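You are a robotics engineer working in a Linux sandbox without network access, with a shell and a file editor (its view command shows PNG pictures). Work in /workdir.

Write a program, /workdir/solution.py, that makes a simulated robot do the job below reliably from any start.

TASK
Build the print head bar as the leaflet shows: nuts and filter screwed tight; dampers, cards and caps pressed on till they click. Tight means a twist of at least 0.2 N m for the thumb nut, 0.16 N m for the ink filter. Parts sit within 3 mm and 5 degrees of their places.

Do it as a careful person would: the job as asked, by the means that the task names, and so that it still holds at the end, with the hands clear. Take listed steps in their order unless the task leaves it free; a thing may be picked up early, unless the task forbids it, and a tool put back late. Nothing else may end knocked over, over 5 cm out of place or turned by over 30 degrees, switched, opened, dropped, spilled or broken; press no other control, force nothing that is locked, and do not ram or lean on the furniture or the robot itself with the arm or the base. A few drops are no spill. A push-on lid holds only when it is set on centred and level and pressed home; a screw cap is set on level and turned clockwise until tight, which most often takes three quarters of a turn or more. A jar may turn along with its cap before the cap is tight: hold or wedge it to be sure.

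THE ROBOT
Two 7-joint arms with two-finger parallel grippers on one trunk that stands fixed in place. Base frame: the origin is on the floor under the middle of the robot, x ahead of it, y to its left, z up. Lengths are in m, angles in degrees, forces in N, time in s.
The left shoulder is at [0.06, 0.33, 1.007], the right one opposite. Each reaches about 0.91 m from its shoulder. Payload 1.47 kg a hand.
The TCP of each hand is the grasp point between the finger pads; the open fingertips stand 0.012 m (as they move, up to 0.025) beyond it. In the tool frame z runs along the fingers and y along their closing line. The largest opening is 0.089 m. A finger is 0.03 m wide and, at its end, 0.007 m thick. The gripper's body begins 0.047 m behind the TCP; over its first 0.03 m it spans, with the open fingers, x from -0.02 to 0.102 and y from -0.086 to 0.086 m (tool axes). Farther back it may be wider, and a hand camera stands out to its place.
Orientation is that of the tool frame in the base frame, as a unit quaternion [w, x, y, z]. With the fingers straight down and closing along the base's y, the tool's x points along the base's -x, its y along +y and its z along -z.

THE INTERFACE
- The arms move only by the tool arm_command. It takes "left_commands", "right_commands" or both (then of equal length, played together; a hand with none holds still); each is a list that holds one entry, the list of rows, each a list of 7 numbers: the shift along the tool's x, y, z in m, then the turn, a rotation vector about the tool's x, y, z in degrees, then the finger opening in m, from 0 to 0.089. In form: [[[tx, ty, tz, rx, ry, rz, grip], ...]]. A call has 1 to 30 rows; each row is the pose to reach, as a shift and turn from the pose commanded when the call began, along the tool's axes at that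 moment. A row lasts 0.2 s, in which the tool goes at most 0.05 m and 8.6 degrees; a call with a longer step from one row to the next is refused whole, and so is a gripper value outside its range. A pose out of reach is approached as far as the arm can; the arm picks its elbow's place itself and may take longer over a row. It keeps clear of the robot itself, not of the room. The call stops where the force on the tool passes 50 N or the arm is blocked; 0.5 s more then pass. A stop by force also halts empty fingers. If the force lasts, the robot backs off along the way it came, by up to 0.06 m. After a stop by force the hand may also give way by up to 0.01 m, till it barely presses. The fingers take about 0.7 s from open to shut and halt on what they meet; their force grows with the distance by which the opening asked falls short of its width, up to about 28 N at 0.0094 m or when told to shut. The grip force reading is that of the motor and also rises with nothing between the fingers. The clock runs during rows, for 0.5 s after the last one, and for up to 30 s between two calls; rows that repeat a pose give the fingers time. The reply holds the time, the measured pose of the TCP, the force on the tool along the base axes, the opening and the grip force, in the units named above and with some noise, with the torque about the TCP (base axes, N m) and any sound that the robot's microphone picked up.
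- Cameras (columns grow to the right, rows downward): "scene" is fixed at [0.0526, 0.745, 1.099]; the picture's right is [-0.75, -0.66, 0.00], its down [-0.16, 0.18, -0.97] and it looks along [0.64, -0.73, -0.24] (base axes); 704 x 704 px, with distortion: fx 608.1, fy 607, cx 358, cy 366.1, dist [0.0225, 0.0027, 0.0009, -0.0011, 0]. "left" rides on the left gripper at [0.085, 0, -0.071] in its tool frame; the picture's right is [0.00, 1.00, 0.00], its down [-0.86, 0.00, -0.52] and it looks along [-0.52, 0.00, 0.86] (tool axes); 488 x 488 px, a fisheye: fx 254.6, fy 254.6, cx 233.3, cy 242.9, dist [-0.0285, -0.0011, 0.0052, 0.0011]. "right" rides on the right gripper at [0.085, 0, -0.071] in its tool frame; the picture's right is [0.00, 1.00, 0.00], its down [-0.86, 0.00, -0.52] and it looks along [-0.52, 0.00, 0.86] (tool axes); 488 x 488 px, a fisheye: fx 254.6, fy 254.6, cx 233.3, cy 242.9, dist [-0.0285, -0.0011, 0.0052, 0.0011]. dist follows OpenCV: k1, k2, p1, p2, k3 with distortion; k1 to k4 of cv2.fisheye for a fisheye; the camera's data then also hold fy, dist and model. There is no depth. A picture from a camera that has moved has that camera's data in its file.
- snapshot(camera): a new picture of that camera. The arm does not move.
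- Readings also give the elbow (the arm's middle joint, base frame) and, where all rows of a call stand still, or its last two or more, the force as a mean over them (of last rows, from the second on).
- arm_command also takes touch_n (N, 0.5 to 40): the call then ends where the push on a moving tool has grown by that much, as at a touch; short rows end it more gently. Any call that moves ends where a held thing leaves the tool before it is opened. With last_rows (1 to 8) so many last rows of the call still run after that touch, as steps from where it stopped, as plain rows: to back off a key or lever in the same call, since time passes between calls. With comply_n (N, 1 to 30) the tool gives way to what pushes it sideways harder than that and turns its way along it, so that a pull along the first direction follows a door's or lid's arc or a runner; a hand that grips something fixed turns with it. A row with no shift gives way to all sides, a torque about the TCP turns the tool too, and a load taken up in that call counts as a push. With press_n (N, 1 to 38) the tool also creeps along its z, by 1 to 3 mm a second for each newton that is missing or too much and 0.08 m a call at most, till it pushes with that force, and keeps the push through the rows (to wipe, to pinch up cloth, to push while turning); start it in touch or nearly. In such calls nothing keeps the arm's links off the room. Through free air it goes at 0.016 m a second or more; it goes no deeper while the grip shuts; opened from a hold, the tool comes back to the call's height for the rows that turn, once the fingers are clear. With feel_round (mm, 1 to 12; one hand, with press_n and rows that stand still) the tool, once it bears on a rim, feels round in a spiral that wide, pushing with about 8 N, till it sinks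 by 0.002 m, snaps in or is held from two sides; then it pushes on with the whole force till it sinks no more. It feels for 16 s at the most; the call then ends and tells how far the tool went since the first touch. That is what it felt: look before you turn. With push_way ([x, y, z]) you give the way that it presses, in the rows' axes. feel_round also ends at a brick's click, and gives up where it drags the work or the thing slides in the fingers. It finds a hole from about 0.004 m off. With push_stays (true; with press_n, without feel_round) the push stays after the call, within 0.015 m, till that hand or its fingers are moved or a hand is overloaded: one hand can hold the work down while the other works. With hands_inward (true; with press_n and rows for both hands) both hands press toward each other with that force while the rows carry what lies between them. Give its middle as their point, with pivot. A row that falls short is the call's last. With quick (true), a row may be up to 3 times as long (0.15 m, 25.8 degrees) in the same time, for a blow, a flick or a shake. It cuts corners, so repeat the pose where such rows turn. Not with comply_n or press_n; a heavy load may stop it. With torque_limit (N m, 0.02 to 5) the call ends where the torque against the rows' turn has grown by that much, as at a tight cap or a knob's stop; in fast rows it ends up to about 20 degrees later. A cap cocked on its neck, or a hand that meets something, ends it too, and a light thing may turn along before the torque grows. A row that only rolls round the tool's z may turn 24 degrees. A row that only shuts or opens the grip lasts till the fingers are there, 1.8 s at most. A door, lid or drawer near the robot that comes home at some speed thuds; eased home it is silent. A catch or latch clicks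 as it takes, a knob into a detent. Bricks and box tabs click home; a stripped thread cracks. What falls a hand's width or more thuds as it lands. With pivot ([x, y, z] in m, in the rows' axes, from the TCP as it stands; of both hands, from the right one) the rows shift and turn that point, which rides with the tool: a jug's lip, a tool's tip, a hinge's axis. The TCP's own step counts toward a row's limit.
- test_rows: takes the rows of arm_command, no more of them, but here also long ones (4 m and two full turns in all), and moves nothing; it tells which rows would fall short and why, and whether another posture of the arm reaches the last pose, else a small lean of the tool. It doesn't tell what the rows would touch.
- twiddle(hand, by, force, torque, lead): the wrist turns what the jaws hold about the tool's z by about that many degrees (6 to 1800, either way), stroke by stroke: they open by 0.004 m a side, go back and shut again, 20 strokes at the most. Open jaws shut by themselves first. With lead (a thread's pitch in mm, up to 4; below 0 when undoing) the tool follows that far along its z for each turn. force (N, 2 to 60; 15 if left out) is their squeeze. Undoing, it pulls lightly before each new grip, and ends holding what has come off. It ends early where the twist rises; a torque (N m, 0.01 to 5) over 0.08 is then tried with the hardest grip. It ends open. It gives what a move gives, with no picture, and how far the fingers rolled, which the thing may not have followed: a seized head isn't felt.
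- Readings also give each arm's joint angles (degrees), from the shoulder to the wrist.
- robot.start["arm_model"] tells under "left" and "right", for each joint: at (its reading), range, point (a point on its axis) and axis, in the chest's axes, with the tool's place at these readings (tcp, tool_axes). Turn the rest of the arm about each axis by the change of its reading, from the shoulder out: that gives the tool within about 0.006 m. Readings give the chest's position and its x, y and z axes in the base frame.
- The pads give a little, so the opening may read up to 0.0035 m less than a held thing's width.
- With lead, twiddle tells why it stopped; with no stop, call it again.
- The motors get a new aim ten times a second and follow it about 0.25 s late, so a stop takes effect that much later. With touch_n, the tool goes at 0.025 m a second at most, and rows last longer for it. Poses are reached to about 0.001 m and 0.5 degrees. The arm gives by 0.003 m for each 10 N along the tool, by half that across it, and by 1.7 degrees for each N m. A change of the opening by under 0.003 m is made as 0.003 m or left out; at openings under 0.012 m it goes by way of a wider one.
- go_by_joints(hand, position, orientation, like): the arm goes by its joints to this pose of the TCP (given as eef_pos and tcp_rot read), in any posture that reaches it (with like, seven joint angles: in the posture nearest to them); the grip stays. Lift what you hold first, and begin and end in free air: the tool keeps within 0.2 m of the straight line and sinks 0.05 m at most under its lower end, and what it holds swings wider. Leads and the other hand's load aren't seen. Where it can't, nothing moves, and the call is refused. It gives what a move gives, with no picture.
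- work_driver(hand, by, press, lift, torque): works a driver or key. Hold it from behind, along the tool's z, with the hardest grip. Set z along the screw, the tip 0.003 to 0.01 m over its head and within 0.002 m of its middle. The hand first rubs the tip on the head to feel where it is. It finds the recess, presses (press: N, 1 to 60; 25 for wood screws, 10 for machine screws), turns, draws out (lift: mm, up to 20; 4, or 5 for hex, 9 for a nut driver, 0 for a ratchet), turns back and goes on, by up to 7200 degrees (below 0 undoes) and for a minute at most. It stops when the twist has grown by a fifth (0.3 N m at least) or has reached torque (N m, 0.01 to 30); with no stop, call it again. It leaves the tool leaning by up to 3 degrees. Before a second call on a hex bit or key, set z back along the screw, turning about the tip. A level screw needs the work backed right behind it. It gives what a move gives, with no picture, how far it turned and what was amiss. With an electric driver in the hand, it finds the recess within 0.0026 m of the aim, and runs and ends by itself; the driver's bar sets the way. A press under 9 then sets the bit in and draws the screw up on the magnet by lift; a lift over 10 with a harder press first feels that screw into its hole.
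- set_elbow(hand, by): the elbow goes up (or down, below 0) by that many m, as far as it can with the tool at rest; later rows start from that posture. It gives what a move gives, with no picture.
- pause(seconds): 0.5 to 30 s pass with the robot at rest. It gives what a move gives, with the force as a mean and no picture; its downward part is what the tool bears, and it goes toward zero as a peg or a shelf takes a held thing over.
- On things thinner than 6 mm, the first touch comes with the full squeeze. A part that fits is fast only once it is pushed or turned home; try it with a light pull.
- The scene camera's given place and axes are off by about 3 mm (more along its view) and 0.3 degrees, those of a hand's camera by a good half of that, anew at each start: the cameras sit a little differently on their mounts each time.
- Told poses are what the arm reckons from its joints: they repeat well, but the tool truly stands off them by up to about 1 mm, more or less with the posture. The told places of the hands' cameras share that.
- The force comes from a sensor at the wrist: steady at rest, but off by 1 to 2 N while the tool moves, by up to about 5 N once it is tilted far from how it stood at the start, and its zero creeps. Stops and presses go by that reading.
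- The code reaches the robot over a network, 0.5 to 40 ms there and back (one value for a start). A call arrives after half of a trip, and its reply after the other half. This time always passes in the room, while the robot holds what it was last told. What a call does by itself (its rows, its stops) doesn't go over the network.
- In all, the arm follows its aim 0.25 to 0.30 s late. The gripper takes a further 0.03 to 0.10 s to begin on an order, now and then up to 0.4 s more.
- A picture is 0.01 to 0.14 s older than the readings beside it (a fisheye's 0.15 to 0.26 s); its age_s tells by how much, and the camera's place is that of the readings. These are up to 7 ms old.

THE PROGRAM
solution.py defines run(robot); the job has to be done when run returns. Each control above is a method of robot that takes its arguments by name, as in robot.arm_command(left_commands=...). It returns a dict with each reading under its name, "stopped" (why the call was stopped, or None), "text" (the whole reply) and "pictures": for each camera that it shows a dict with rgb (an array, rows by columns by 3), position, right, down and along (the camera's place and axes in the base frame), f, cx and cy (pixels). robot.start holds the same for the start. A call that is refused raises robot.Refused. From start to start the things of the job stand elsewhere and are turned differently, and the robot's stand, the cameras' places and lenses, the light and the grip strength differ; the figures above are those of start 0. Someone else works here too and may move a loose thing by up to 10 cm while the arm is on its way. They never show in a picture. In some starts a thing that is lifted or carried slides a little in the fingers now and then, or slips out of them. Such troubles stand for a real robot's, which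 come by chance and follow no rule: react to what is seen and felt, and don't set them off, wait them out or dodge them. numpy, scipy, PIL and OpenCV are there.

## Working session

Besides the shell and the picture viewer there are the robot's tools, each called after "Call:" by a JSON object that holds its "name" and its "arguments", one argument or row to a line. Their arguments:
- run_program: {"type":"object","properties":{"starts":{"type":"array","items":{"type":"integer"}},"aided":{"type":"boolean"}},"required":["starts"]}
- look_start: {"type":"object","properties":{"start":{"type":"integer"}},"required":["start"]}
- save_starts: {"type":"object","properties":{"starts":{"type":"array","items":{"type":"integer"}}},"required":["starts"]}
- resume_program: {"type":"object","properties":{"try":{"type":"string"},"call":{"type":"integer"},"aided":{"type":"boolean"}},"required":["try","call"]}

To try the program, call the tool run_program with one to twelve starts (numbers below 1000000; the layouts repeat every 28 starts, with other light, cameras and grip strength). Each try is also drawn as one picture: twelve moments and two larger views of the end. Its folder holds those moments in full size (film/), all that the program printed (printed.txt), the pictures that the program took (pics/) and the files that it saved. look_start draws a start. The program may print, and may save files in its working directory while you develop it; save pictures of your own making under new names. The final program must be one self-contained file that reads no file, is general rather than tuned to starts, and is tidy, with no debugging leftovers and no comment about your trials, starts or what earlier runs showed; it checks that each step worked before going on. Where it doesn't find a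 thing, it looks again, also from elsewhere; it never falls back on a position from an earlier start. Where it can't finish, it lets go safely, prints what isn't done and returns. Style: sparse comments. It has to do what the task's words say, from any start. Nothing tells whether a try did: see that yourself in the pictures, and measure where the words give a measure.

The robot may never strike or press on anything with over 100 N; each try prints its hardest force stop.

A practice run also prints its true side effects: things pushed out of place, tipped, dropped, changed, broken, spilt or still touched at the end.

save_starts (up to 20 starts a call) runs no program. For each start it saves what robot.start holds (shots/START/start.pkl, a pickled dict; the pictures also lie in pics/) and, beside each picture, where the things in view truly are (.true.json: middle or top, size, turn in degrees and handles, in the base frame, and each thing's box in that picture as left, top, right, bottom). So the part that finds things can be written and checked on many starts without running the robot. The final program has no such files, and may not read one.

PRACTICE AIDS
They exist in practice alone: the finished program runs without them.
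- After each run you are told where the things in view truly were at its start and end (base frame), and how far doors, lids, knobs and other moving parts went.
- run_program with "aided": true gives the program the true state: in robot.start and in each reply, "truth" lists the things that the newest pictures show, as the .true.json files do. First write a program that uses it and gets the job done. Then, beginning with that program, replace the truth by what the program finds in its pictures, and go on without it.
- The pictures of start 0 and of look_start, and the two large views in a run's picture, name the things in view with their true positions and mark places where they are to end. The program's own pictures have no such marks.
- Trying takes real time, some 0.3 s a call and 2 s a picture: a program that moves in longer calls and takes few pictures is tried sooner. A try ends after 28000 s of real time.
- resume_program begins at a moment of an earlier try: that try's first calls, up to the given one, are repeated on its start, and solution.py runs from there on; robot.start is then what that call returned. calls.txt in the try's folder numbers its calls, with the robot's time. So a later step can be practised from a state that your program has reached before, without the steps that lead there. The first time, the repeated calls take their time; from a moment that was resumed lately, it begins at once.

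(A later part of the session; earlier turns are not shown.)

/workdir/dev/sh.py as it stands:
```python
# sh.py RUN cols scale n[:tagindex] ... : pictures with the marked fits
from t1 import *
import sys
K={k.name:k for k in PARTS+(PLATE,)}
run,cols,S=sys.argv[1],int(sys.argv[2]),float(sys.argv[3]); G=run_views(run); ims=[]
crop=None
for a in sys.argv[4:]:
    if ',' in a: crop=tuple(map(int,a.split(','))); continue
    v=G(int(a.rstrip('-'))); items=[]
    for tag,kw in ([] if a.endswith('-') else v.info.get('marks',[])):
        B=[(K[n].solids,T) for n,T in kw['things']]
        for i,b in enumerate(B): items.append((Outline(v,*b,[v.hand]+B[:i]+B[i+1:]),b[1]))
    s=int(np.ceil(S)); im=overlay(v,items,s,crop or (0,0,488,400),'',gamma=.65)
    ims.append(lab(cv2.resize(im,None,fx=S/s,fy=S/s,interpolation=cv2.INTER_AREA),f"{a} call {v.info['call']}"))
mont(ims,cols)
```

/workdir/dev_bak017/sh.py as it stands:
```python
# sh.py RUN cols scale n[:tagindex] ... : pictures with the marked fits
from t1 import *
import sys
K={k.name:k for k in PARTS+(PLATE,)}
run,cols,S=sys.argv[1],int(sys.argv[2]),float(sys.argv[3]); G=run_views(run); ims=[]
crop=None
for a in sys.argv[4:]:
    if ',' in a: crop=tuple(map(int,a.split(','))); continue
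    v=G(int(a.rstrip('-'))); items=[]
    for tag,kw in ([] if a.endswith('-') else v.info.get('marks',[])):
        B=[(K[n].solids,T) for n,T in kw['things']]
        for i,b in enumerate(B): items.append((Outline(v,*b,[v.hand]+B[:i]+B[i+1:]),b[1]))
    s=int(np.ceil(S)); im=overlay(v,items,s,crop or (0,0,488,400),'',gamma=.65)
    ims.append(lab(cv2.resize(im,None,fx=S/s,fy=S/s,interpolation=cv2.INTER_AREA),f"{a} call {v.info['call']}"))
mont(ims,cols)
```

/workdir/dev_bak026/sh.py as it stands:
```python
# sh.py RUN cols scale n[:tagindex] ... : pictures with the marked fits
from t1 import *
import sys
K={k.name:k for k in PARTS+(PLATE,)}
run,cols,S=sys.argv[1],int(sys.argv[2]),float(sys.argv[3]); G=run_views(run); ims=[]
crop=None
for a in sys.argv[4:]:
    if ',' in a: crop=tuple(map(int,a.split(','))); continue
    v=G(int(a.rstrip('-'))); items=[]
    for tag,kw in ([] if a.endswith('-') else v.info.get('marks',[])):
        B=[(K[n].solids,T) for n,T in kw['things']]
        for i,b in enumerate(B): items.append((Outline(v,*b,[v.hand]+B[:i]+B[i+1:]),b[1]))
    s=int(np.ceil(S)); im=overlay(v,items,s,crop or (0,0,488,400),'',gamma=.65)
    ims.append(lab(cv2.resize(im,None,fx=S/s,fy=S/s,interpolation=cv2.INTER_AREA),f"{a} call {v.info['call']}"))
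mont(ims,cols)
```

Call:
{"name": "run_program", "arguments": {
  "starts": [200,201,202,203,204,205,206,207]
}}

```text
start 200: the program ran to its end; ended at 934 s after 517 calls; force stops 0; side effects: none; picture: runs/027_start200/film.png
truly, at the start (base frame, m): print head middle [0.773, 0.398, 0.768], turned -98.0 degrees; print head middle [0.764, 0.333, 0.768], turned -98.0 degrees; print head middle [0.755, 0.267, 0.768], turned -98.0 degrees; print head middle [0.745, 0.202, 0.768], turned -98.0 degrees; clamp bridge middle [0.558, 0.092, 0.757], turned -82.0 degrees; ink heater middle [0.557, -0.23, 0.768], turned -114.0 degrees; level sensor middle [0.535, -0.281, 0.766], turned -114.0 degrees; ink damper middle [0.595, 0.376, 0.752], turned -68.0 degrees; ink damper middle [0.529, 0.258, 0.752], turned -70.0 degrees; ink damper middle [0.679, 0.275, 0.752], turned -85.0 degrees; ink damper middle [0.654, 0.201, 0.752], turned -113.0 degrees; thumb nut middle [0.533, 0.363, 0.755], turned -103.0 degrees; thumb nut middle [0.551, 0.306, 0.755], turned -115.0 degrees; driver card middle [0.808, -0.252, 0.77], turned -109.0 degrees; driver card middle [0.792, -0.298, 0.77], turned -109.0 degrees; driver card middle [0.776, -0.343, 0.77], turned -109.0 degrees
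truly, at the end (base frame, m): print head middle [0.672, 0.022, 0.776], turned 90.0 degrees; print head middle [0.672, -0.066, 0.776], turned -90.0 degrees; print head middle [0.707, 0.066, 0.776], turned 90.0 degrees; print head middle [0.707, -0.022, 0.776], turned 90.0 degrees; clamp bridge middle [0.69, 0.0, 0.789], turned 90.0 degrees; ink heater middle [0.557, -0.23, 0.768], turned -114.0 degrees; level sensor middle [0.535, -0.281, 0.766], turned -114.0 degrees; ink damper middle [0.595, 0.376, 0.752], turned -68.0 degrees; ink damper middle [0.529, 0.258, 0.752], turned -70.0 degrees; ink damper middle [0.679, 0.275, 0.752], turned -85.0 degrees; ink damper middle [0.642, 0.259, 0.752], turned -89.0 degrees; thumb nut middle [0.533, 0.363, 0.755], turned -103.0 degrees; thumb nut middle [0.551, 0.306, 0.755], turned -115.0 degrees; driver card middle [0.808, -0.252, 0.77], turned -109.0 degrees; driver card middle [0.792, -0.298, 0.77], turned -109.0 degrees; driver card middle [0.776, -0.343, 0.77], turned -109.0 degrees
Setback: the print head slipped out of the fingers
Setback: the print head slipped out of the fingers
Setback: the print head slipped out of the fingers
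Setback: the print head slipped out of the fingers
Setback: the clamp bridge slipped out of the fingers
unfilled [5, 6, 7, 8, 9, 10, 11, 12, 13, 14, 15, 16, 17, 18, 19]

start 201: the program ran to its end; ended at 901 s after 484 calls; force stops 0; side effects: none; picture: runs/027_start201/film.png
truly, at the start (base frame, m): print head middle [0.772, 0.389, 0.768], turned -92.0 degrees; print head middle [0.771, 0.323, 0.768], turned -92.0 degrees; print head middle [0.769, 0.257, 0.768], turned -92.0 degrees; print head middle [0.767, 0.191, 0.768], turned -92.0 degrees; clamp bridge middle [0.574, -0.007, 0.757], turned -93.0 degrees; ink heater middle [0.531, -0.279, 0.768], turned -97.0 degrees; level sensor middle [0.524, -0.334, 0.766], turned -97.0 degrees; ink damper middle [0.634, 0.402, 0.752], turned -60.0 degrees; ink damper middle [0.52, 0.262, 0.752], turned -98.0 degrees; ink damper middle [0.707, 0.24, 0.752], turned -91.0 degrees; ink damper middle [0.639, 0.27, 0.752], turned -105.0 degrees; thumb nut middle [0.518, 0.327, 0.755], turned -104.0 degrees; thumb nut middle [0.576, 0.287, 0.755], turned -67.0 degrees; driver card middle [0.772, -0.187, 0.77], turned -105.0 degrees; driver card middle [0.76, -0.233, 0.77], turned -105.0 degrees; driver card middle [0.747, -0.28, 0.77], turned -105.0 degrees
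truly, at the end (base frame, m): print head middle [0.673, 0.022, 0.776], turned -91.0 degrees; print head middle [0.672, -0.066, 0.776], turned -90.0 degrees; print head middle [0.708, 0.065, 0.776], turned -90.0 degrees; print head middle [0.707, -0.022, 0.776], turned -90.0 degrees; clamp bridge middle [0.69, 0.0, 0.789], turned -90.0 degrees; ink heater middle [0.531, -0.279, 0.768], turned -97.0 degrees; level sensor middle [0.524, -0.334, 0.766], turned -97.0 degrees; ink damper middle [0.634, 0.402, 0.752], turned -60.0 degrees; ink damper middle [0.52, 0.262, 0.752], turned -98.0 degrees; ink damper middle [0.651, 0.308, 0.752], turned -32.0 degrees; ink damper middle [0.639, 0.27, 0.752], turned -105.0 degrees; thumb nut middle [0.518, 0.327, 0.755], turned -104.0 degrees; thumb nut middle [0.576, 0.287, 0.755], turned -67.0 degrees; driver card middle [0.772, -0.187, 0.77], turned -105.0 degrees; driver card middle [0.76, -0.233, 0.77], turned -105.0 degrees; driver card middle [0.747, -0.28, 0.77], turned -105.0 degrees
Setback: the print head slipped out of the fingers
Setback: the print head slipped out of the fingers
Setback: the print head slipped out of the fingers
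Setback: the print head slipped out of the fingers
Setback: the print head slipped out of the fingers
Setback: the clamp bridge slipped out of the fingers
Setback: the jaws missed the clamp bridge
unfilled [5, 6, 7, 8, 9, 10, 11, 12, 13, 14, 15, 16, 17, 18, 19]

start 202: the program ran to its end; ended at 1319 s after 563 calls; force stops 0; side effects: none; picture: runs/027_start202/film.png
truly, at the start (base frame, m): print head middle [0.701, 0.429, 0.768], turned -74.0 degrees; print head middle [0.719, 0.365, 0.768], turned -74.0 degrees; print head middle [0.738, 0.302, 0.768], turned -74.0 degrees; print head middle [0.756, 0.238, 0.768], turned -74.0 degrees; clamp bridge middle [0.55, -0.006, 0.757], turned -94.0 degrees; ink heater middle [0.555, -0.198, 0.768], turned -84.0 degrees; level sensor middle [0.561, -0.253, 0.766], turned -84.0 degrees; ink damper middle [0.592, 0.419, 0.752], turned -104.0 degrees; ink damper middle [0.621, 0.322, 0.752], turned -93.0 degrees; ink damper middle [0.591, 0.194, 0.752], turned -67.0 degrees; ink damper middle [0.641, 0.24, 0.752], turned -105.0 degrees; thumb nut middle [0.549, 0.3, 0.755], turned -108.0 degrees; thumb nut middle [0.516, 0.171, 0.755], turned -95.0 degrees; driver card middle [0.747, -0.213, 0.77], turned -63.0 degrees; driver card middle [0.769, -0.256, 0.77], turned -63.0 degrees; driver card middle [0.791, -0.298, 0.77], turned -63.0 degrees
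truly, at the end (base frame, m): print head middle [0.672, 0.021, 0.776], turned -90.0 degrees; print head middle [0.672, -0.067, 0.776], turned -89.0 degrees; print head middle [0.707, 0.066, 0.776], turned -90.0 degrees; print head middle [0.707, -0.023, 0.776], turned -90.0 degrees; clamp bridge middle [0.69, 0.0, 0.789], turned 90.0 degrees; ink heater middle [0.555, -0.198, 0.768], turned -84.0 degrees; level sensor middle [0.561, -0.253, 0.766], turned -84.0 degrees; ink damper middle [0.592, 0.419, 0.752], turned -104.0 degrees; ink damper middle [0.621, 0.322, 0.752], turned -93.0 degrees; ink damper middle [0.64, 0.121, 0.776], turned 175.0 degrees; ink damper middle [0.641, 0.24, 0.752], turned -105.0 degrees; thumb nut middle [0.689, -0.118, 0.795], turned -119.0 degrees; thumb nut middle [0.69, 0.118, 0.795], turned -129.0 degrees; driver card middle [0.747, -0.218, 0.77], turned -61.0 degrees; driver card middle [0.77, -0.259, 0.77], turned -61.0 degrees; driver card middle [0.862, -0.359, 0.75], turned -29.0 degrees
Setback: the clamp bridge slipped out of the fingers
Setback: the fingers met something beside the clamp bridge
Setback: the thumb nut slipped out of the fingers
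Setback: the thumb nut slipped out of the fingers
Setback: the ink damper slipped out of the fingers
Setback: the ink damper slipped out of the fingers
Setback: the fingers met something beside the ink damper
Setback: the jaws missed the ink damper
Setback: the fingers met something beside the ink damper
Setback: the fingers met something beside the ink damper
unfilled [7, 8, 9, 10, 11, 12, 13, 14, 15, 16, 17, 18, 19]

start 203: the program ran to its end; ended at 1342 s after 806 calls; force stops 0; side effects: hb heater is still touched; picture: runs/027_start203/film.png
truly, at the start (base frame, m): print head middle [0.744, 0.381, 0.768], turned -82.0 degrees; print head middle [0.754, 0.315, 0.768], turned -82.0 degrees; print head middle [0.763, 0.25, 0.768], turned -82.0 degrees; print head middle [0.772, 0.185, 0.768], turned -82.0 degrees; clamp bridge middle [0.561, -0.055, 0.757], turned -103.0 degrees; ink heater middle [0.581, -0.288, 0.768], turned -90.0 degrees; level sensor middle [0.581, -0.344, 0.766], turned -90.0 degrees; ink damper middle [0.608, 0.372, 0.752], turned -72.0 degrees; ink damper middle [0.689, 0.243, 0.752], turned -105.0 degrees; ink damper middle [0.573, 0.253, 0.752], turned -108.0 degrees; ink damper middle [0.545, 0.216, 0.752], turned -113.0 degrees; thumb nut middle [0.533, 0.304, 0.755], turned -119.0 degrees; thumb nut middle [0.587, 0.171, 0.755], turned -126.0 degrees; driver card middle [0.77, -0.211, 0.77], turned -90.0 degrees; driver card middle [0.77, -0.259, 0.77], turned -90.0 degrees; driver card middle [0.771, -0.307, 0.77], turned -90.0 degrees
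truly, at the end (base frame, m): print head middle [0.744, 0.381, 0.768], turned -82.0 degrees; print head middle [0.754, 0.315, 0.768], turned -82.0 degrees; print head middle [0.763, 0.25, 0.768], turned -82.0 degrees; print head middle [0.772, 0.185, 0.768], turned -82.0 degrees; clamp bridge middle [0.561, -0.055, 0.757], turned -103.0 degrees; ink heater middle [0.549, 0.001, 0.85], turned -166.0 degrees; level sensor middle [0.632, -0.005, 0.788], turned -148.0 degrees; ink damper middle [0.608, 0.372, 0.752], turned -72.0 degrees; ink damper middle [0.689, 0.243, 0.752], turned -105.0 degrees; ink damper middle [0.573, 0.253, 0.752], turned -108.0 degrees; ink damper middle [0.545, 0.216, 0.752], turned -113.0 degrees; thumb nut middle [0.533, 0.304, 0.755], turned -119.0 degrees; thumb nut middle [0.587, 0.171, 0.755], turned -126.0 degrees; driver card middle [0.743, 0.067, 0.795], turned 90.0 degrees; driver card middle [0.743, 0.022, 0.795], turned 91.0 degrees; driver card middle [0.771, -0.307, 0.77], turned -90.0 degrees
Setback: the driver card slipped out of the fingers
Setback: the driver card does not go in
Setback: the driver card slipped out of the fingers
Setback: the driver card does not go in
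Setback: the blue cap slipped out of the fingers
Setback: the level sensor slipped out of the fingers
Setback: the ink heater slipped out of the fingers
Setback: the ink heater does not go in
unfilled [0, 1, 2, 3, 4, 5, 6, 7, 8, 9, 10, 13, 14, 16, 18, 19]

start 204: the program ran to its end; ended at 927 s after 536 calls; force stops 0; side effects: hb bridge is still touched; picture: runs/027_start204/film.png
truly, at the start (base frame, m): print head middle [0.765, 0.412, 0.768], turned -90.0 degrees; print head middle [0.765, 0.346, 0.768], turned -90.0 degrees; print head middle [0.764, 0.28, 0.768], turned -90.0 degrees; print head middle [0.764, 0.214, 0.768], turned -90.0 degrees; clamp bridge middle [0.527, -0.004, 0.757], turned -88.0 degrees; ink heater middle [0.58, -0.216, 0.768], turned -102.0 degrees; level sensor middle [0.569, -0.271, 0.766], turned -102.0 degrees; ink damper middle [0.664, 0.393, 0.752], turned -78.0 degrees; ink damper middle [0.564, 0.24, 0.752], turned -95.0 degrees; ink damper middle [0.696, 0.269, 0.752], turned -126.0 degrees; ink damper middle [0.709, 0.232, 0.752], turned -95.0 degrees; thumb nut middle [0.562, 0.348, 0.755], turned -99.0 degrees; thumb nut middle [0.542, 0.292, 0.755], turned -77.0 degrees; driver card middle [0.756, -0.251, 0.77], turned -104.0 degrees; driver card middle [0.744, -0.297, 0.77], turned -104.0 degrees; driver card middle [0.733, -0.344, 0.77], turned -104.0 degrees
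truly, at the end (base frame, m): print head middle [0.765, 0.412, 0.768], turned -90.0 degrees; print head middle [0.765, 0.346, 0.768], turned -90.0 degrees; print head middle [0.673, -0.067, 0.776], turned 90.0 degrees; print head middle [0.707, -0.023, 0.776], turned -90.0 degrees; clamp bridge middle [0.52, 0.295, 0.918], turned 90.0 degrees; ink heater middle [0.58, -0.216, 0.768], turned -102.0 degrees; level sensor middle [0.569, -0.271, 0.766], turned -102.0 degrees; ink damper middle [0.664, 0.393, 0.752], turned -78.0 degrees; ink damper middle [0.564, 0.24, 0.752], turned -95.0 degrees; ink damper middle [0.696, 0.269, 0.752], turned -126.0 degrees; thumb nut middle [0.562, 0.348, 0.755], turned -99.0 degrees; thumb nut middle [0.542, 0.292, 0.755], turned -77.0 degrees; driver card middle [0.756, -0.251, 0.77], turned -104.0 degrees; driver card middle [0.744, -0.297, 0.77], turned -104.0 degrees; driver card middle [0.733, -0.344, 0.77], turned -104.0 degrees; driver card middle [0.721, -0.391, 0.77], turned -104.0 degrees
Setback: the print head slipped out of the fingers
Setback: the print head is not where it was
Setback: the print head is not where it was
Setback: the print head is not where it was
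Setback: the print head is not where it was
Setback: the print head is not where it was
Setback: the print head is not where it was
Setback: the print head slipped out of the fingers
Setback: the print head is not where it was
Setback: the print head is not where it was
Setback: the print head is not where it was
Setback: the print head is not where it was
Setback: the print head is not where it was
Setback: the print head is not where it was
Setback: the clamp bridge slipped out of the fingers
Setback: the left arm does not get there
Setback: the left arm does not get there
Setback: the left arm does not get there
Setback: the left arm does not get there
Setback: the left arm does not get there
unfilled [1, 3, 4, 5, 6, 7, 8, 9, 10, 11, 12, 13, 14, 15, 16, 17, 18, 19]

start 205: the program ran to its end; ended at 826 s after 418 calls; force stops 0; side effects: none; picture: runs/027_start205/film.png
truly, at the start (base frame, m): print head middle [0.715, 0.433, 0.768], turned -73.0 degrees; print head middle [0.733, 0.369, 0.768], turned -73.0 degrees; print head middle [0.752, 0.306, 0.768], turned -73.0 degrees; print head middle [0.771, 0.243, 0.768], turned -73.0 degrees; clamp bridge middle [0.549, 0.09, 0.757], turned -92.0 degrees; ink heater middle [0.568, -0.174, 0.768], turned -81.0 degrees; level sensor middle [0.576, -0.23, 0.766], turned -81.0 degrees; ink damper middle [0.559, 0.32, 0.752], turned -83.0 degrees; ink damper middle [0.633, 0.371, 0.752], turned -96.0 degrees; ink damper middle [0.628, 0.272, 0.752], turned -78.0 degrees; ink damper middle [0.583, 0.251, 0.752], turned -115.0 degrees; thumb nut middle [0.583, 0.371, 0.755], turned -121.0 degrees; thumb nut middle [0.638, 0.176, 0.755], turned -70.0 degrees; driver card middle [0.765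, -0.219, 0.77], turned -69.0 degrees; driver card middle [0.782, -0.263, 0.77], turned -69.0 degrees; driver card middle [0.799, -0.308, 0.77], turned -69.0 degrees
truly, at the end (base frame, m): print head middle [0.673, 0.022, 0.776], turned 89.0 degrees; print head middle [0.672, -0.066, 0.776], turned -90.0 degrees; print head middle [0.708, 0.066, 0.776], turned -90.0 degrees; print head middle [0.707, -0.022, 0.776], turned -90.0 degrees; clamp bridge middle [0.585, 0.053, 0.747], turned -93.0 degrees; ink heater middle [0.568, -0.174, 0.768], turned -81.0 degrees; level sensor middle [0.576, -0.23, 0.766], turned -81.0 degrees; ink damper middle [0.559, 0.32, 0.752], turned -83.0 degrees; ink damper middle [0.633, 0.371, 0.752], turned -96.0 degrees; ink damper middle [0.628, 0.272, 0.752], turned -78.0 degrees; ink damper middle [0.583, 0.251, 0.752], turned -115.0 degrees; thumb nut middle [0.583, 0.371, 0.755], turned -121.0 degrees; thumb nut middle [0.638, 0.176, 0.755], turned -70.0 degrees; driver card middle [0.765, -0.219, 0.77], turned -69.0 degrees; driver card middle [0.782, -0.263, 0.77], turned -69.0 degrees; driver card middle [0.799, -0.308, 0.77], turned -69.0 degrees
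Setback: the print head slipped out of the fingers
Setback: the print head slipped out of the fingers
Setback: the print head slipped out of the fingers
Setback: the print head slipped out of the fingers
Setback: the clamp bridge slipped out of the fingers
Setback: the fingers met something beside the clamp bridge
Setback: the fingers met something beside the clamp bridge
Setback: the fingers met something beside the clamp bridge
Setback: the fingers met something beside the clamp bridge
Setback: the fingers met something beside the clamp bridge
unfilled [4, 5, 6, 7, 8, 9, 10, 11, 12, 13, 14, 15, 16, 17, 18, 19]

start 206: the program ran to its end; ended at 1388 s after 618 calls; force stops 0; side effects: none; picture: runs/027_start206/film.png
truly, at the start (base frame, m): print head middle [0.758, 0.392, 0.768], turned -76.0 degrees; print head middle [0.774, 0.328, 0.768], turned -76.0 degrees; print head middle [0.791, 0.264, 0.768], turned -76.0 degrees; print head middle [0.807, 0.2, 0.768], turned -76.0 degrees; clamp bridge middle [0.531, 0.006, 0.757], turned -88.0 degrees; ink heater middle [0.529, -0.272, 0.768], turned -64.0 degrees; level sensor middle [0.553, -0.323, 0.766], turned -64.0 degrees; ink damper middle [0.566, 0.374, 0.752], turned -58.0 degrees; ink damper middle [0.536, 0.264, 0.752], turned -74.0 degrees; ink damper middle [0.691, 0.175, 0.752], turned -96.0 degrees; ink damper middle [0.599, 0.226, 0.752], turned -55.0 degrees; thumb nut middle [0.691, 0.247, 0.755], turned -74.0 degrees; thumb nut middle [0.587, 0.314, 0.755], turned -85.0 degrees; driver card middle [0.789, -0.207, 0.77], turned -100.0 degrees; driver card middle [0.781, -0.255, 0.77], turned -100.0 degrees; driver card middle [0.773, -0.302, 0.77], turned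 -100.0 degrees
truly, at the end (base frame, m): print head middle [0.672, 0.021, 0.776], turned -90.0 degrees; print head middle [0.672, -0.066, 0.776], turned -90.0 degrees; print head middle [0.707, 0.066, 0.776], turned -90.0 degrees; print head middle [0.707, -0.022, 0.776], turned -90.0 degrees; clamp bridge middle [0.689, 0.0, 0.789], turned -90.0 degrees; ink heater middle [0.529, -0.272, 0.768], turned -64.0 degrees; level sensor middle [0.553, -0.323, 0.766], turned -64.0 degrees; ink damper middle [0.566, 0.374, 0.752], turned -58.0 degrees; ink damper middle [0.707, 0.066, 0.805], turned -74.0 degrees; ink damper middle [0.707, -0.022, 0.805], turned -87.0 degrees; ink damper middle [0.663, 0.093, 0.776], turned -133.0 degrees; thumb nut middle [0.69, 0.118, 0.795], turned -37.0 degrees; thumb nut middle [0.69, -0.118, 0.795], turned 94.0 degrees; driver card middle [0.789, -0.207, 0.77], turned -100.0 degrees; driver card middle [0.781, -0.255, 0.77], turned -100.0 degrees; driver card middle [0.773, -0.302, 0.77], turned -100.0 degrees
Setback: the clamp bridge slipped out of the fingers
Setback: the thumb nut slipped out of the fingers
Setback: the thumb nut slipped out of the fingers
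Setback: the thumb nut slipped out of the fingers
Setback: the ink damper slipped out of the fingers
Setback: the ink damper slipped out of the fingers
unfilled [9, 10, 11, 12, 13, 14, 15, 16, 17, 18, 19]

start 207: the program ran to its end; ended at 897 s after 518 calls; force stops 0; side effects: none; picture: runs/027_start207/film.png
truly, at the start (base frame, m): print head middle [0.715, 0.437, 0.768], turned -83.0 degrees; print head middle [0.723, 0.371, 0.768], turned -83.0 degrees; print head middle [0.731, 0.306, 0.768], turned -83.0 degrees; print head middle [0.739, 0.24, 0.768], turned -83.0 degrees; clamp bridge middle [0.539, 0.09, 0.757], turned -80.0 degrees; ink heater middle [0.53, -0.277, 0.768], turned -71.0 degrees; level sensor middle [0.548, -0.33, 0.766], turned -71.0 degrees; ink damper middle [0.558, 0.402, 0.752], turned -126.0 degrees; ink damper middle [0.636, 0.334, 0.752], turned -111.0 degrees; ink damper middle [0.628, 0.162, 0.752], turned -59.0 degrees; ink damper middle [0.661, 0.202, 0.752], turned -71.0 degrees; thumb nut middle [0.567, 0.342, 0.755], turned -75.0 degrees; thumb nut middle [0.568, 0.271, 0.755], turned -94.0 degrees; driver card middle [0.804, -0.245, 0.77], turned -101.0 degrees; driver card middle [0.794, -0.292, 0.77], turned -101.0 degrees; driver card middle [0.785, -0.34, 0.77], turned -101.0 degrees
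truly, at the end (base frame, m): print head middle [0.715, 0.437, 0.768], turned -83.0 degrees; print head middle [0.723, 0.371, 0.768], turned -83.0 degrees; print head middle [0.731, 0.306, 0.768], turned -83.0 degrees; print head middle [0.739, 0.24, 0.768], turned -83.0 degrees; clamp bridge middle [0.539, 0.09, 0.757], turned -80.0 degrees; ink heater middle [0.632, 0.035, 0.79], turned 12.0 degrees; level sensor middle [0.632, -0.005, 0.788], turned 131.0 degrees; ink damper middle [0.558, 0.402, 0.752], turned -126.0 degrees; ink damper middle [0.636, 0.334, 0.752], turned -111.0 degrees; ink damper middle [0.628, 0.162, 0.752], turned -59.0 degrees; ink damper middle [0.661, 0.202, 0.752], turned -71.0 degrees; thumb nut middle [0.567, 0.342, 0.755], turned -75.0 degrees; thumb nut middle [0.568, 0.271, 0.755], turned -94.0 degrees; driver card middle [0.779, -0.203, 0.758], turned 79.0 degrees; driver card middle [0.743, 0.066, 0.795], turned -90.0 degrees; driver card middle [0.785, -0.34, 0.77], turned -101.0 degrees
Setback: the driver card slipped out of the fingers
Setback: the jaws missed the driver card
Setback: the jaws missed the driver card
Setback: the jaws missed the driver card
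Setback: the jaws missed the driver card
Setback: the jaws missed the driver card
Setback: the jaws missed the driver card
Setback: the blue cap slipped out of the fingers
Setback: the level sensor slipped out of the fingers
Setback: the ink heater slipped out of the fingers
unfilled [0, 1, 2, 3, 4, 5, 6, 7, 8, 9, 10, 12, 13, 14, 16, 19]
```

```bash
cd /workdir/dev; python3 sm.py 027 | cut -c1-380 | awk '{k=$1 $2 $4; if (/^#/ || ++c[s k]<=3) print; if (/^#/) s=$2}'
```

```text
# 027_start200
 0 head c36 P2.2/40/6 {DROP f=0.6 at [721 63 835]} <head slipped out fingers c57>
 0 head c57 {S15 [693 58 784] [-0.5 -0.7 -0.2] q0.81} {pinch 0.51 w0.052 T tilt 2.1 53} {insp [-0.2 0.6 -6.7] [-0.1 2.3 0] 0.57} 1.2 r=1.2
 1 head c109 P1.73/0/0 {DROP f=0.6 at [724 140 835]} <head slipped out fingers c122>
 1 head c122 {S26 [663 228 759] [0.0 -0.9 -0.2] q0.82} {S29 [663 229 757] [0.0 -0.9 -0.2] q0.88} {pinch 0.57 w0.052 T tilt 2.1 -88} {refused it found no way there; nothing moved} {insp [-3.6 0.0 -2.2] [0.1 5.1 -0.3] 0.58} 14.0 2.2 r=2.2
 2 head c187 P2.34/10/0 {DROP f=0.0 at [760 321 813]} <head slipped out fingers c200>
 2 head c200 {S40 [756 307 755] [-0.0 0.0 1] q0.30} {S43 [751 309 761] [0.0 -0.8 0.4] q0.05} {S46 [760 314 777] [-0 1 0.0] q0.05} {S49 [472 171 750] [-0.1 -0.3 0.9] q0.03} {S52 [632 70 760] [0.3 0.1 0.9] q0.11} {wound [122.1, 18.0, -136.5, 152.9, 50.3, 23.0, -57.0]} {S55 [486 435 757] [-0.5 0.4 0.6] q0.03} {S58 [476 28 752] [-0.3 -0.4 0.8] q0.03} {S61 [650 -44 767] [-0.0 0.2 0.
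 3 head c348 P0.2/5/0 {DROP f=0.1 at [756 334 813]} <head slipped out fingers c360>
 3 head c360 {S84 [807 352 756] [0.7 -0.6 -0.2] q0.91} {S87 [807 352 756] [0.7 -0.6 -0.2] q0.87} {pinch 1.4 w0.052 T tilt 33.1 -40} {refused it found no way there; nothing moved} {refused it found no way there; nothing moved} {refused it found no way there; nothing moved} {wound [-132.8, 9.9, 138.3, 130.6, -10.5, 47.5, 12.1]} {refused it found no way there; nothing moved} {refu
 4 brid c433 P0.2/10/0 {wound [-132.3, -54.1, 150.9, 63.5, 22.6, 61.6, 20.7]} P0.2/10/0 {DROP f=0.5 at [630 42 834]} <bridge slipped out fingers c448>
 4 brid c448 {S98 [576 32 774] [-0.0 -0.0 -1] q0.90} {S101 [576 32 775] [-0.2 -0.0 -0.9] q0.82} {pinch 1.48 w0.015 T tilt 13.6 -85}
# 027_start201
 0 head c36 P1.95/10/0 {DROP f=0.9 at [713 -9 836]} <head slipped out fingers c48>
 0 head c48 {S12 [713 -10 768] [-0.0 0 1] q0.56} {direct 0.4 10 0} {insp [-2.3 0.0 0.0] [-0.3 4.5 -0.1] 0.58} 14.5 1.1 l=1.1
 1 head c84 P1.68/5/0 <head slipped out fingers c93>
 1 head c93 {S20 [671 114 779] [-0.2 0.8 -0.4] q0.00} {S23 [770 258 748] [-0.0 -0.0 1] q0.39} {S26 [640 95 776] [0.2 -0.6 0.7] q0.05} {S29 [783 404 743] [-0.3 -0.0 0.9] q0.00} {S32 [455 312 756] [0.4 -0.5 0.6] q0.03} {wound [88.1, -6.2, -54.9, 142.0, -44.1, 26.5, 70.0]} {S35 [461 -33 751] [0.2 0.5 0.8] q0.03} {S38 [472 440 744] [-0.0 -0.1 0.9] q0.03} {S41 [660 -38 753] [0.7 0.6
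 1 head c229 {S60 [633 65 760] [0.3 0.3 0.8] q0.13} {S63 [634 67 762] [0.3 0.2 0.9] q0.12} {S66 [709 379 740] [-0 -0 1] q0.71} {S69 [709 379 741] [0 0.0 1] q0.85} {direct 0.0 0 0} {insp [-0.4 0.6 -2.0] [1.8 -2.4 -0.4] 0.51} 0.2 l=0.2
 2 head c290 P2.06/10/0 {DROP f=0.4 at [726 143 836]} <head slipped out fingers c302>
 2 head c302 {S77 [636 84 751] [0.0 -0.0 1] q0.24} {S80 [634 80 762] [0.3 -0.1 0.9] q0.12} {S83 [474 49 758] [-0.1 -0.7 0.6] q0.03} {S86 [724 291 740] [0.0 -0.0 1] q0.79} {direct 0.4 10 0} {insp [-0.4 0.1 0.1] [-0.4 1.2 -0.1] 0.62} 13.6 1.3 l=1.3
 3 head c365 P0.2/5/0 {DROP f=0.5 at [718 183 834]} <head slipped out fingers c377>
 3 head c377 {S94 [724 199 740] [-0 0 1] q0.77} {direct 0.9 0 -0.009} {insp [0.0 -0.4 -0.7] [0.6 -1.3 -0.3] 0.4} 0.2 l=0.2
 4 brid c411 P0.2/10/0 {DROP f=0.6 at [651 -2 836]} <bridge slipped out fingers c423>
 4 brid c423 {wound [92.4, 34.2, -60.2, 114.8, 26.5, 29.1, 20.7]} {S102 [649 -2 785] [0.7 -0 0.7] q0.95} {pinch 19.94 w0.034 F tilt 0.0 -90} <jaws missed bridge c440>
 4 brid c440 {S105 [657 -4 771] [-0.2 -0.0 0.9] q0.78} {direct 2.25 0 0}
# 027_start202
 4 brid c120 P0.1/5/0 {DROP f=0.3 at [597 -5 835]} <bridge slipped out fingers c132>
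 4 brid c132 {S24 [590 -3 748] [-1 0.0 0] q0.91} {pinch 0.78 w0.034 T tilt 0.3 87} <fingers met something beside bridge c146>
 4 brid c146 {S27 [599 -51 748] [-1 0.0 -0.0] q0.98} {pinch 3.5 w0.034 T tilt 14.6 -93} {refused it found no way there; nothing moved} {refused it found no way there; nothing moved} {refused it found no way there; nothing moved}
 5 nut c214 P0.0/0/0 {DROP f=0.4 at [590 149 835]} <nut slipped out fingers c226>
 5 nut c226 {S37 [592 148 740] [-0.0 0.0 1] q0.80} P0.0/0/0 7.3 l=7.3 tw1090 tw900 tw182T
 6 nut c277 P0.0/0/0 {DROP f=0.7 at [659 -92 835]} <nut slipped out fingers c291>
 6 nut c291 {S45 [661 -92 786] [-0.6 -0.2 0.7] q0.91} {direct 0.15 0 0}
 7 damp c340 P1.41/15/-9 {DROP f=0.6 at [668 53 835]} <damper slipped out fingers c353>
 7 damp c353 {S52 [644 15 761] [-0.0 -0.2 0.9] q0.13} {S55 [658 93 771] [-0.6 0.5 0.5] q0.21} {S58 [671 -33 787] [-0.9 -0.3 0.2] q0.31} {S61 [666 -3 770] [-0.9 0.0 0.2] q0.15} {S64 [639 127 780] [-0.1 -0.9 0.1] q0.25} {S67 [568 -222 742] [0.1 0.2 0.9] q0.08} {S70 [734 318 741] [-0.0 -0.0 1] q0.00} {S73 [474 310 743] [0.0 -0.4 0.9] q0.08} {S76 [799 -301 764] [-0.6 0.0 0.7] q0.21
 7 damp c503 {S97 [780 -380 748] [0.9 0.2 0.2] q0.59} {pinch 3.76 w0.016 T tilt 14.3 9} <fingers met something beside damper c517>
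 7 damp c517 {S100 [799 -376 756] [-0.8 -0.2 -0.4] q0.49} {pinch 5.9 w0.016 T tilt 27.8 22} <jaws missed damper c533>
 7 damp c533 {S103 [784 -380 747] [0.7 0.4 0.4] q0.46} {pinch 6.68 w0.016 F tilt 12.4 25} <fingers met something beside damper c548>
 7 damp c548 {S106 [784 -380 748] [0.9 0.3 0.2] q0.45} {pinch 8.4 w0.016 F tilt 45.8 18} <fingers met something beside damper c563>
# 027_start203
11 card c36 P3.23/30/6 {DROP f=0.7 at [749 -6 835]} <card slipped out fingers c49>
11 card c49 {S12 [792 -17 746] [-0.2 0.9 0] q0.98} {S15 [793 -17 746] [-0.2 0.9 -0] q0.99} {pinch 16.86 w0.048 F tilt 35.0 15}
11 card c78 {S18 [535 73 747] [0.0 1 -0.0] q0.85} {pinch 0.87 w0.036 T tilt 3.3 87} {refused it found no way there; nothing moved} {insp [-4.5 2.7 -0.0] [4 5.7 3.1] 0.27} 8.8 NOSNAP12N 8.6 NOSNAP12N 8.5 NOSNAP12N 8.7 NOSNAP12N 8.6 NOSNAP12N 8.4 NOSNAP12N 8.4 NOSNAP12N 8.3 NOSNAP12N 8.8 NOSNAP12N {insp [-0.3 0.4 -1.5] [0.9 0.7 3.1] 0.41} 6.7 NOSNAP12N 6.6 NOSNAP12N 6.6 NOSNAP14N
11 card c271 {S30 [538 97 747] [1 0.0 -0.0] q0.94} {pinch 0.29 w0.036 T tilt 1.3 2} {insp [1.8 -0.8 -0.1] [-1.3 -3 1.4] 0.28} 7.6 snap12N r=-0.7
12 card c339 P6.94/30/6 {DROP f=0.3 at [761 -165 836]} <card slipped out fingers c353>
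12 card c353 {S41 [759 -106 816] [-0 0.0 -1] q0.55} {pinch 0.25 w0.036 T tilt 15.1 3} {insp [-5.4 -2.7 3.4] [-3.6 9.7 -2.2] 0.26} 1.7 NOSNAP23N -0.3 NOSNAP12N -0.2 NOSNAP12N -0.3 NOSNAP13N -0.8 NOSNAP14N -0.6 NOSNAP14N -0.7 NOSNAP13N -0.8 NOSNAP12N -0.8 NOSNAP14N {insp [-1.6 -5.5 2.2] [-5.9 1 -2.3] 0.21} -0.9 NOSNAP14N -0.7 NOSNAP13N -1.1 NOSNAP13N -1.0 NOSNAP14N -1.1 NOSNAP14N
12 card c529 {wound [90.7, 33.9, -65.6, 141.4, -32.9, -13.3, 73.0]} {S53 [582 101 747] [-1 -0.0 -0.0] q0.86} {pinch 1.79 w0.036 T tilt 31.3 1} {insp [-0.5 0.6 1.1] [1.5 2.3 1.1] 0.36} 6.8 NOSNAP13N 6.2 snap15N r=-1.3
15 cap c605 P0.0/0/0 {DROP f=0.0 at [701 -240 812]} <blue cap slipped out fingers c619>
15 cap c619 {S64 [700 -238 740] [-0.0 0 1] q0.64} P0.0/0/0 2.5 snap11N r=1.3
17 sens c652 P0.0/0/0 {DROP f=0.2 at [593 -269 812]} <sensor slipped out fingers c665>
17 sens c665 {S71 [592 -269 759] [-0 -0 1] q0.56} {direct 0.6 0 0} {insp [-1.8 0.0 0.1] [-0.2 2.8 -34.8] 0.52} 0.7 r=0.7
18 heat c699 P0.0/0/0 {DROP f=0.3 at [597 -190 811]} <heater slipped out fingers c712>
18 heat c712 {wound [-35.1, -13.7, 60.8, 148.8, 3.0, 15.6, 24.6]} {S79 [599 -198 746] [-0.3 0.9 0.0] q0.78} {pinch 2.39 w0.01 T tilt 15.0 -72} {insp [0.9 2.8 2.8] [15.2 -4.1 -18.1] 0.29} 25.9 26.0 25.8 25.8 25.9 25.9 25.8 25.9 25.7 25.8 25.8 25.8 25.8 25.9 25.9 25.4 25.6 25.9 25.6 {insp [1.6 2.4 1.2] [4.3 -1.8 -2] 0.32} <heater does not go in c806>
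# 027_start204
 0 head c36 P1.75/10/0 <head slipped out fingers c46>
 0 head c46 {S12 [713 191 760] [0.3 0.9 -0.1] q0.77} {S15 [713 191 761] [0.3 0.9 -0.0] q0.75} {pinch 2.06 w0.052 T tilt 18.1 -111} {insp [-1.4 0.4 -0.1] [0.9 3.1 -0] 0.47} 1.8 r=1.8
 1 head c107 P1.39/0/0 <head is not where it was c111>
 1 head c111 {S26 [763 280 747] [0.0 0.0 1] q0.66} P0.56/0/0 <head is not where it was c123>
 1 head c123 {S30 [764 281 746] [0.0 -0.0 1] q0.64} P1.64/0/0 <head is not where it was c135>
 1 head c135 {S34 [765 281 746] [0.0 -0.0 1] q0.68} P1.88/0/0 <head is not where it was c147>
 1 head c147 {S38 [764 281 745] [0.0 0 1] q0.68} P1.49/0/0 <head is not where it was c159>
 1 head c159 {S42 [764 281 747] [0.0 0.0 1] q0.70} P1.47/0/0 <head is not where it was c171>
 2 head c171 {S46 [764 281 745] [0.0 0.0 1] q0.69} P1.95/10/0 {DROP f=0.7 at [693 13 834]} <head slipped out fingers c192>
 2 head c192 {S50 [689 10 780] [-1 -0.0 -0.0] q0.69} {pinch 1.12 w0.052 T tilt 8.1 1} {insp [-1.5 0.3 -5.9] [0 3.6 0.5] 0.55} 1.1 r=1.1
 3 head c244 P1.58/0/0 <head is not where it was c248>
 3 head c248 {S61 [764 346 748] [0.0 0.0 1] q0.72} P1.22/0/0 <head is not where it was c260>
 3 head c260 {S65 [764 346 747] [0.0 0.0 1] q0.72} P0.9/0/0 <head is not where it was c272>
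 3 head c272 {S69 [765 347 745] [0.0 0.0 1] q0.71} P1.5/0/0 <head is not where it was c284>
 3 head c284 {S73 [764 347 745] [0.0 -0 1] q0.72} P1.7/0/0 <head is not where it was c296>
 3 head c296 {S77 [764 347 746] [0.0 0.0 1] q0.70} P1.64/0/0 <head is not where it was c308>
 4 brid c308 {S81 [790 110 829] [0.9 0.3 -0.0] q0.00} {S84 [783 133 835] [0.4 0.8 -0] q0.00} {S87 [756 290 852] [0.2 0.7 -0.5] q0.00} {S90 [470 220 853] [0.9 0.1 -0.4] q0.00} {S93 [639 247 801] [0.4 -0.2 0.8] q0.00} {wound [107.8, -28.6, -114.2, 112.8, -30.8, 58.5, -62.2]} {S96 [626 -30 745] [0.1 -0.0 0.9] q0.00} {S99 [528 -3 740] [0.0 0 1] q0.00} {S102 [556 -270 818] [0.7 -0.2
 4 brid c442 {S121 [537 -17 748] [0.9 0.2 0.0] q0.98} {S124 [537 -17 748] [0.9 0.2 0.0] q0.96} {pinch 0.86 w0.034 T tilt 2.2 -75} {refused it found no way there; nothing moved} {refused it found no way there; nothing moved} REACH {short [0.0 1.4]} {refused it found no way there; nothing moved} {refused it found no way there; nothing moved} {short [0.0 1.3]} {refused it found no
 4 brid c495 REACH {short [0.0 1.6]} {refused it found no way there; nothing moved} {refused it found no way there; nothing moved} {short [0.0 1.8]} {refused it found no way there; nothing moved} {refused it found no way there; nothing moved} <left arm does not get there c505>
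 4 brid c505 REACH {short [0.0 1.3]} {refused it found no way there; nothing moved} {refused it found no way there; nothing moved} {short [0.0 1.3]} {refused it found no way there; nothing moved} {refused it found no way there; nothing moved} <left arm does not get there c515>
 4 brid c515 REACH {short [0.0 1.2]} {refused it found no way there; nothing moved} {refused it found no way there; nothing moved} {short [0.0 1.4]} {refused it found no way there; nothing moved} {refused it found no way there; nothing moved} <left arm does not get there c525>
# 027_start205
 0 head c36 P1.73/10/0 {DROP f=0.8 at [717 15 835]} <head slipped out fingers c48>
 0 head c48 {S12 [709 15 774] [0.9 0 0.4] q0.80} {pinch 0.96 w0.052 T tilt 24.7 0} {insp [-0.6 0.3 -0.6] [0.2 4.4 0.8] 0.47} 1.1 r=1.1
 1 head c100 P1.44/0/0 {DROP f=0.2 at [743 255 813]} <head slipped out fingers c113>
 1 head c113 {S23 [716 249 756] [-0.9 -0.0 -0.1] q0.85} {pinch 0.22 w0.052 T tilt 5.4 2} {insp [0.0 -0.2 -0.6] [-0 1.3 0.8] 0.6} 15.7 2.8 r=2.8
 2 head c167 P1.88/10/0 {DROP f=0.7 at [686 30 835]} <head slipped out fingers c180>
 2 head c180 {S34 [678 30 777] [-0.4 0.7 0.5] q0.80} {pinch 7.34 w0.045 F tilt 10.4 -53}
 2 head c200 {S37 [538 -100 757] [-0.9 0.0 -0.2] q0.88} {pinch 0.14 w0.052 T tilt 1.5 -1} {insp [-2.1 0.0 0.5] [-0.4 6.8 0.3] 0.65} 15.1 2.6 l=2.6
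 3 head c256 P0.0/0/0 {DROP f=0.1 at [707 358 812]} <head slipped out fingers c268>
 3 head c268 {S48 [700 265 751] [0.9 0.2 0.2] q0.75} {S51 [701 266 749] [0.9 0.2 0.3] q0.84} {pinch 1.04 w0.052 T tilt 19.6 15} {insp [-2.7 0.9 -1.0] [1.6 4.9 -0.6] 0.52} 1.3 r=1.3
 4 brid c329 P0.1/5/0 {DROP f=0.4 at [606 55 835]} <bridge slipped out fingers c342>
 4 brid c342 {S62 [603 52 750] [-1 0.0 -0.0] q0.81} {pinch 16.58 w0.034 T tilt 4.6 87} <fingers met something beside bridge c356>
 4 brid c356 {S65 [602 53 748] [-1 0.0 0.0] q0.98} {pinch 16.45 w0.034 T tilt 0.6 -93} <fingers met something beside bridge c371>
 4 brid c371 {S68 [602 53 748] [-1 0.0 0.0] q0.98} {pinch 16.98 w0.034 T tilt 1.0 87} <fingers met something beside bridge c386>
 4 brid c386 {S71 [602 52 748] [-1 0.0 0.0] q0.98} {pinch 16.95 w0.034 T tilt 0.9 -93} <fingers met something beside bridge c401>
 4 brid c401 {wound [120.5, 10.3, -83.4, 138.1, -14.6, 21.5, 51.5]} {S74 [602 53 748] [-1 0.0 -0.0] q0.98} {pinch 17.3 w0.034 T tilt 29.6 87} <fingers met something beside bridge c418>
# 027_start206
 4 brid c130 P0.1/5/0 {DROP f=0.8 at [660 1 834]} <bridge slipped out fingers c142>
 4 brid c142 {S27 [659 1 786] [-0.7 -0 0.6] q0.97} {pinch 13.97 w0.015 F tilt 48.9 -90}
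 4 brid c162 P0.1/5/0 21.2 21.3 1.3 l=1.3
 5 nut c188 P0.0/0/0 {DROP f=0.3 at [691 200 812]} <nut slipped out fingers c200>
 5 nut c200 {S34 [687 200 740] [0.0 0.0 1] q0.75} P0.75/0/0 8.3 l=8.3 tw1090 tw900 tw196T
 6 nut c237 P0.0/0/0 <nut slipped out fingers c245>
 6 nut c245 {S41 [583 316 741] [0.0 0.0 1] q0.72} P0.0/0/0
 6 nut c269 P0.0/0/0 {DROP f=0.9 at [682 -112 836]} <nut slipped out fingers c283>
 6 nut c283 {S46 [675 -123 780] [-0.8 0.4 -0.0] q0.96} {pinch 7.42 w0.013 T tilt 34.7 -27}
 7 damp c351 P1.67/15/-9 {DROP f=0.3 at [696 114 835]} <damper slipped out fingers c366>
 7 damp c366 {S56 [695 114 809] [-0 0 1] q0.79} {direct 0.0 0 0}
 8 damp c413 P1.0/5/-9 {DROP f=0.8 at [689 91 836]} <damper slipped out fingers c426>
 8 damp c426 {S63 [656 77 771] [-0.5 0.6 0.5] q0.19} {S66 [666 88 779] [-0.8 0.1 0.5] q0.32} {S69 [655 115 782] [0.9 -0.2 0.1] q0.26} {S72 [677 108 785] [-0.7 0.2 -0.5] q0.42} {wound [92.1, 17.3, -65.5, 131.8, 9.8, 19.0, 22.2]} {S75 [666 75 772] [-0.9 0.0 0.2] q0.14} {S78 [669 -34 784] [-0.8 -0.0 0.5] q0.32} {S81 [660 -30 792] [0.6 -0.1 -0.7] q0.28} {S84 [815 174 744] [-0.3 0.3
# 027_start207
11 card c36 P3.12/30/6 {DROP f=0.2 at [790 -163 835]} <card slipped out fingers c49>
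11 card c49 {S12 [827 -75 783] [-0.4 -0.2 -0.8] q0.11} {S15 [849 18 787] [-0.3 0.4 -0.7] q0.16} {S18 [656 -217 786] [-0.2 0.4 -0.8] q0.00} {S21 [466 -187 746] [0.2 0.5 0.8] q0.02} {S24 [855 26 784] [-0.4 0.1 -0.8] q0.19} {S27 [469 -325 742] [0.0 0.3 0.9] q0.02} {S30 [471 37 740] [-0.1 0.1 0.9] q0.01} {S33 [803 -305 748] [-0.3 -0.6 0.6] q0.00} {S36 [458 -469 747] [0.5 0.3 0.7] q
12 card c203 P4.85/30/6 <jaws missed card c214>
12 card c214 P4.85/30/6 <jaws missed card c224>
12 card c224 P4.85/30/6 <jaws missed card c234>
15 cap c264 P0.0/0/0 {DROP f=0.4 at [635 -251 813]} <blue cap slipped out fingers c277>
15 cap c277 {wound [-38.7, -9.0, 54.5, 147.5, 2.6, 14.2, 14.4]} {S61 [597 -256 747] [0.4 -0.8 0.2] q0.69} {S64 [598 -256 747] [0.3 -0.9 0.2] q0.75} {pinch 2.52 w0.014 T tilt 10.2 109}
17 sens c352 P0.0/0/0 {DROP f=0.8 at [618 -56 836]} <sensor slipped out fingers c365>
17 sens c365 {S74 [621 -50 748] [-1 -0 -0] q0.87} {pinch 6.18 w0.016 F tilt 2.2 0}
17 sens c385 {S77 [569 -77 748] [-1 -0 0.0] q0.96} {pinch 0.47 w0.012 T tilt 3.7 0} {insp [-0.9 -0.7 -2.7] [-0.5 0.7 -21.2] 0.43} 18.8 -0.9 l=-0.9
18 heat c440 P0.0/0/0 {DROP f=0.5 at [586 -104 834]} <heater slipped out fingers c453>
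18 heat c453 {S88 [537 -126 745] [0.4 -0.8 0.0] q0.64} {S91 [537 -127 745] [0.4 -0.8 0.1] q0.77} {pinch 1.12 w0.01 T tilt 9.6 -64} {insp [0.4 1.9 -1.5] [6.7 -0.7 -11.3] 0.47} 21.0 21.3 -0.3 l=0.1
```

```bash
cd /workdir/dev; python3 sh.py 027_start204 3 0.75 11 25 29 28 81 99 100 101 121; grep -n "scan:" /workdir/runs/027_start204/log.txt | cut -c1-260 | sed -n 1,10p
```

```text
19:  scan: ink heater [ 580.5 -215.1] -0 q1.00; blue cap [ 666.1 -259.1] 0 q1.00; ink filter [ 636.6 -206.8] -0 q0.97; driver card [ 756.1 -249.7] -14 q0.96; red cap [ 600.2 -330. ] 0 q0.95; thumb nut [544.3 291.4] -0 q0.93; level sensor [ 570.1 -268.5] -0 q0.
23:  scan: blue cap [ 666.1 -260.9] 0 q1.00; level sensor [ 569.4 -270.4] 0 q0.99; red cap [ 599.8 -332.8] -0 q0.97; ink heater [ 580.5 -215.2] 0 q0.95; driver card [ 721.1 -390.4] -14 q0.93; driver card [ 732.7 -343.9] -14 q0.92; ink filter [ 636.4 -208.9] -0
27:  scan: blue cap [ 666.7 -260.7] -0 q1.00; level sensor [ 570.7 -270.7] 0 q0.95; red cap [ 601.  -332.6] -0 q0.94; driver card [ 722.3 -390.4] -14 q0.82; ink filter [ 637.6 -209.2] -0 q0.80; driver card [ 758.1 -250.1] -11 q0.74; driver card [ 746.1 -299.3]
39:  scan: blue cap [ 667.3 -259.6] -0 q1.00; ink filter [ 637.9 -207. ] -0 q0.98; red cap [ 601.  -331.4] 0 q0.97; ink heater [ 582.3 -215.8] -0 q0.94; driver card [ 757.7 -249.1] -12 q0.93; thumb nut [543.8 290.7] -0 q0.93; level sensor [ 570.6 -269.8] 0 q0.
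43:  scan: ink damper [709.3 232.9] -0 q0.98; ink damper [696.2 270. ] -0 q0.97; ink damper [664.1 392.6] -0 q0.94; ink damper [565.5 240.4] 0 q0.91; clamp bridge [528.2  -2.6] -88 q0.86; thumb nut [543.1 292.6] 0 q0.77; thumb nut [563.1 347.5] -0 q0.72
47:  scan: print head [765.3 346.6] -0 q1.00; print head [764.9 280.8] -0 q1.00; print head [764.8 214.8] -0 q0.99; ink damper [709.9 232.8] 0 q0.96; ink damper [696.6 269.9] 0 q0.95; print head [765.5 412.6] -0 q0.95; thumb nut [543.6 292.7] 0 q0.95; thumb nu
54:  scan: print head [764.7 214.6] -0 q0.89; print head [764.7 280.6] -0 q0.82; ink damper [710.4 232.5] -0 q0.63
145:  scan: ink damper [696.1 269.8] -0 q1.00; ink damper [678.6 242.2] 0 q0.98
163:  scan: ink damper [696.  269.8] -0 q1.00; ink damper [678.4 242.2] -0 q0.97
181:  scan: ink damper [696.4 269.8] -0 q1.00; ink damper [678.9 242.3] 0 q0.94
```

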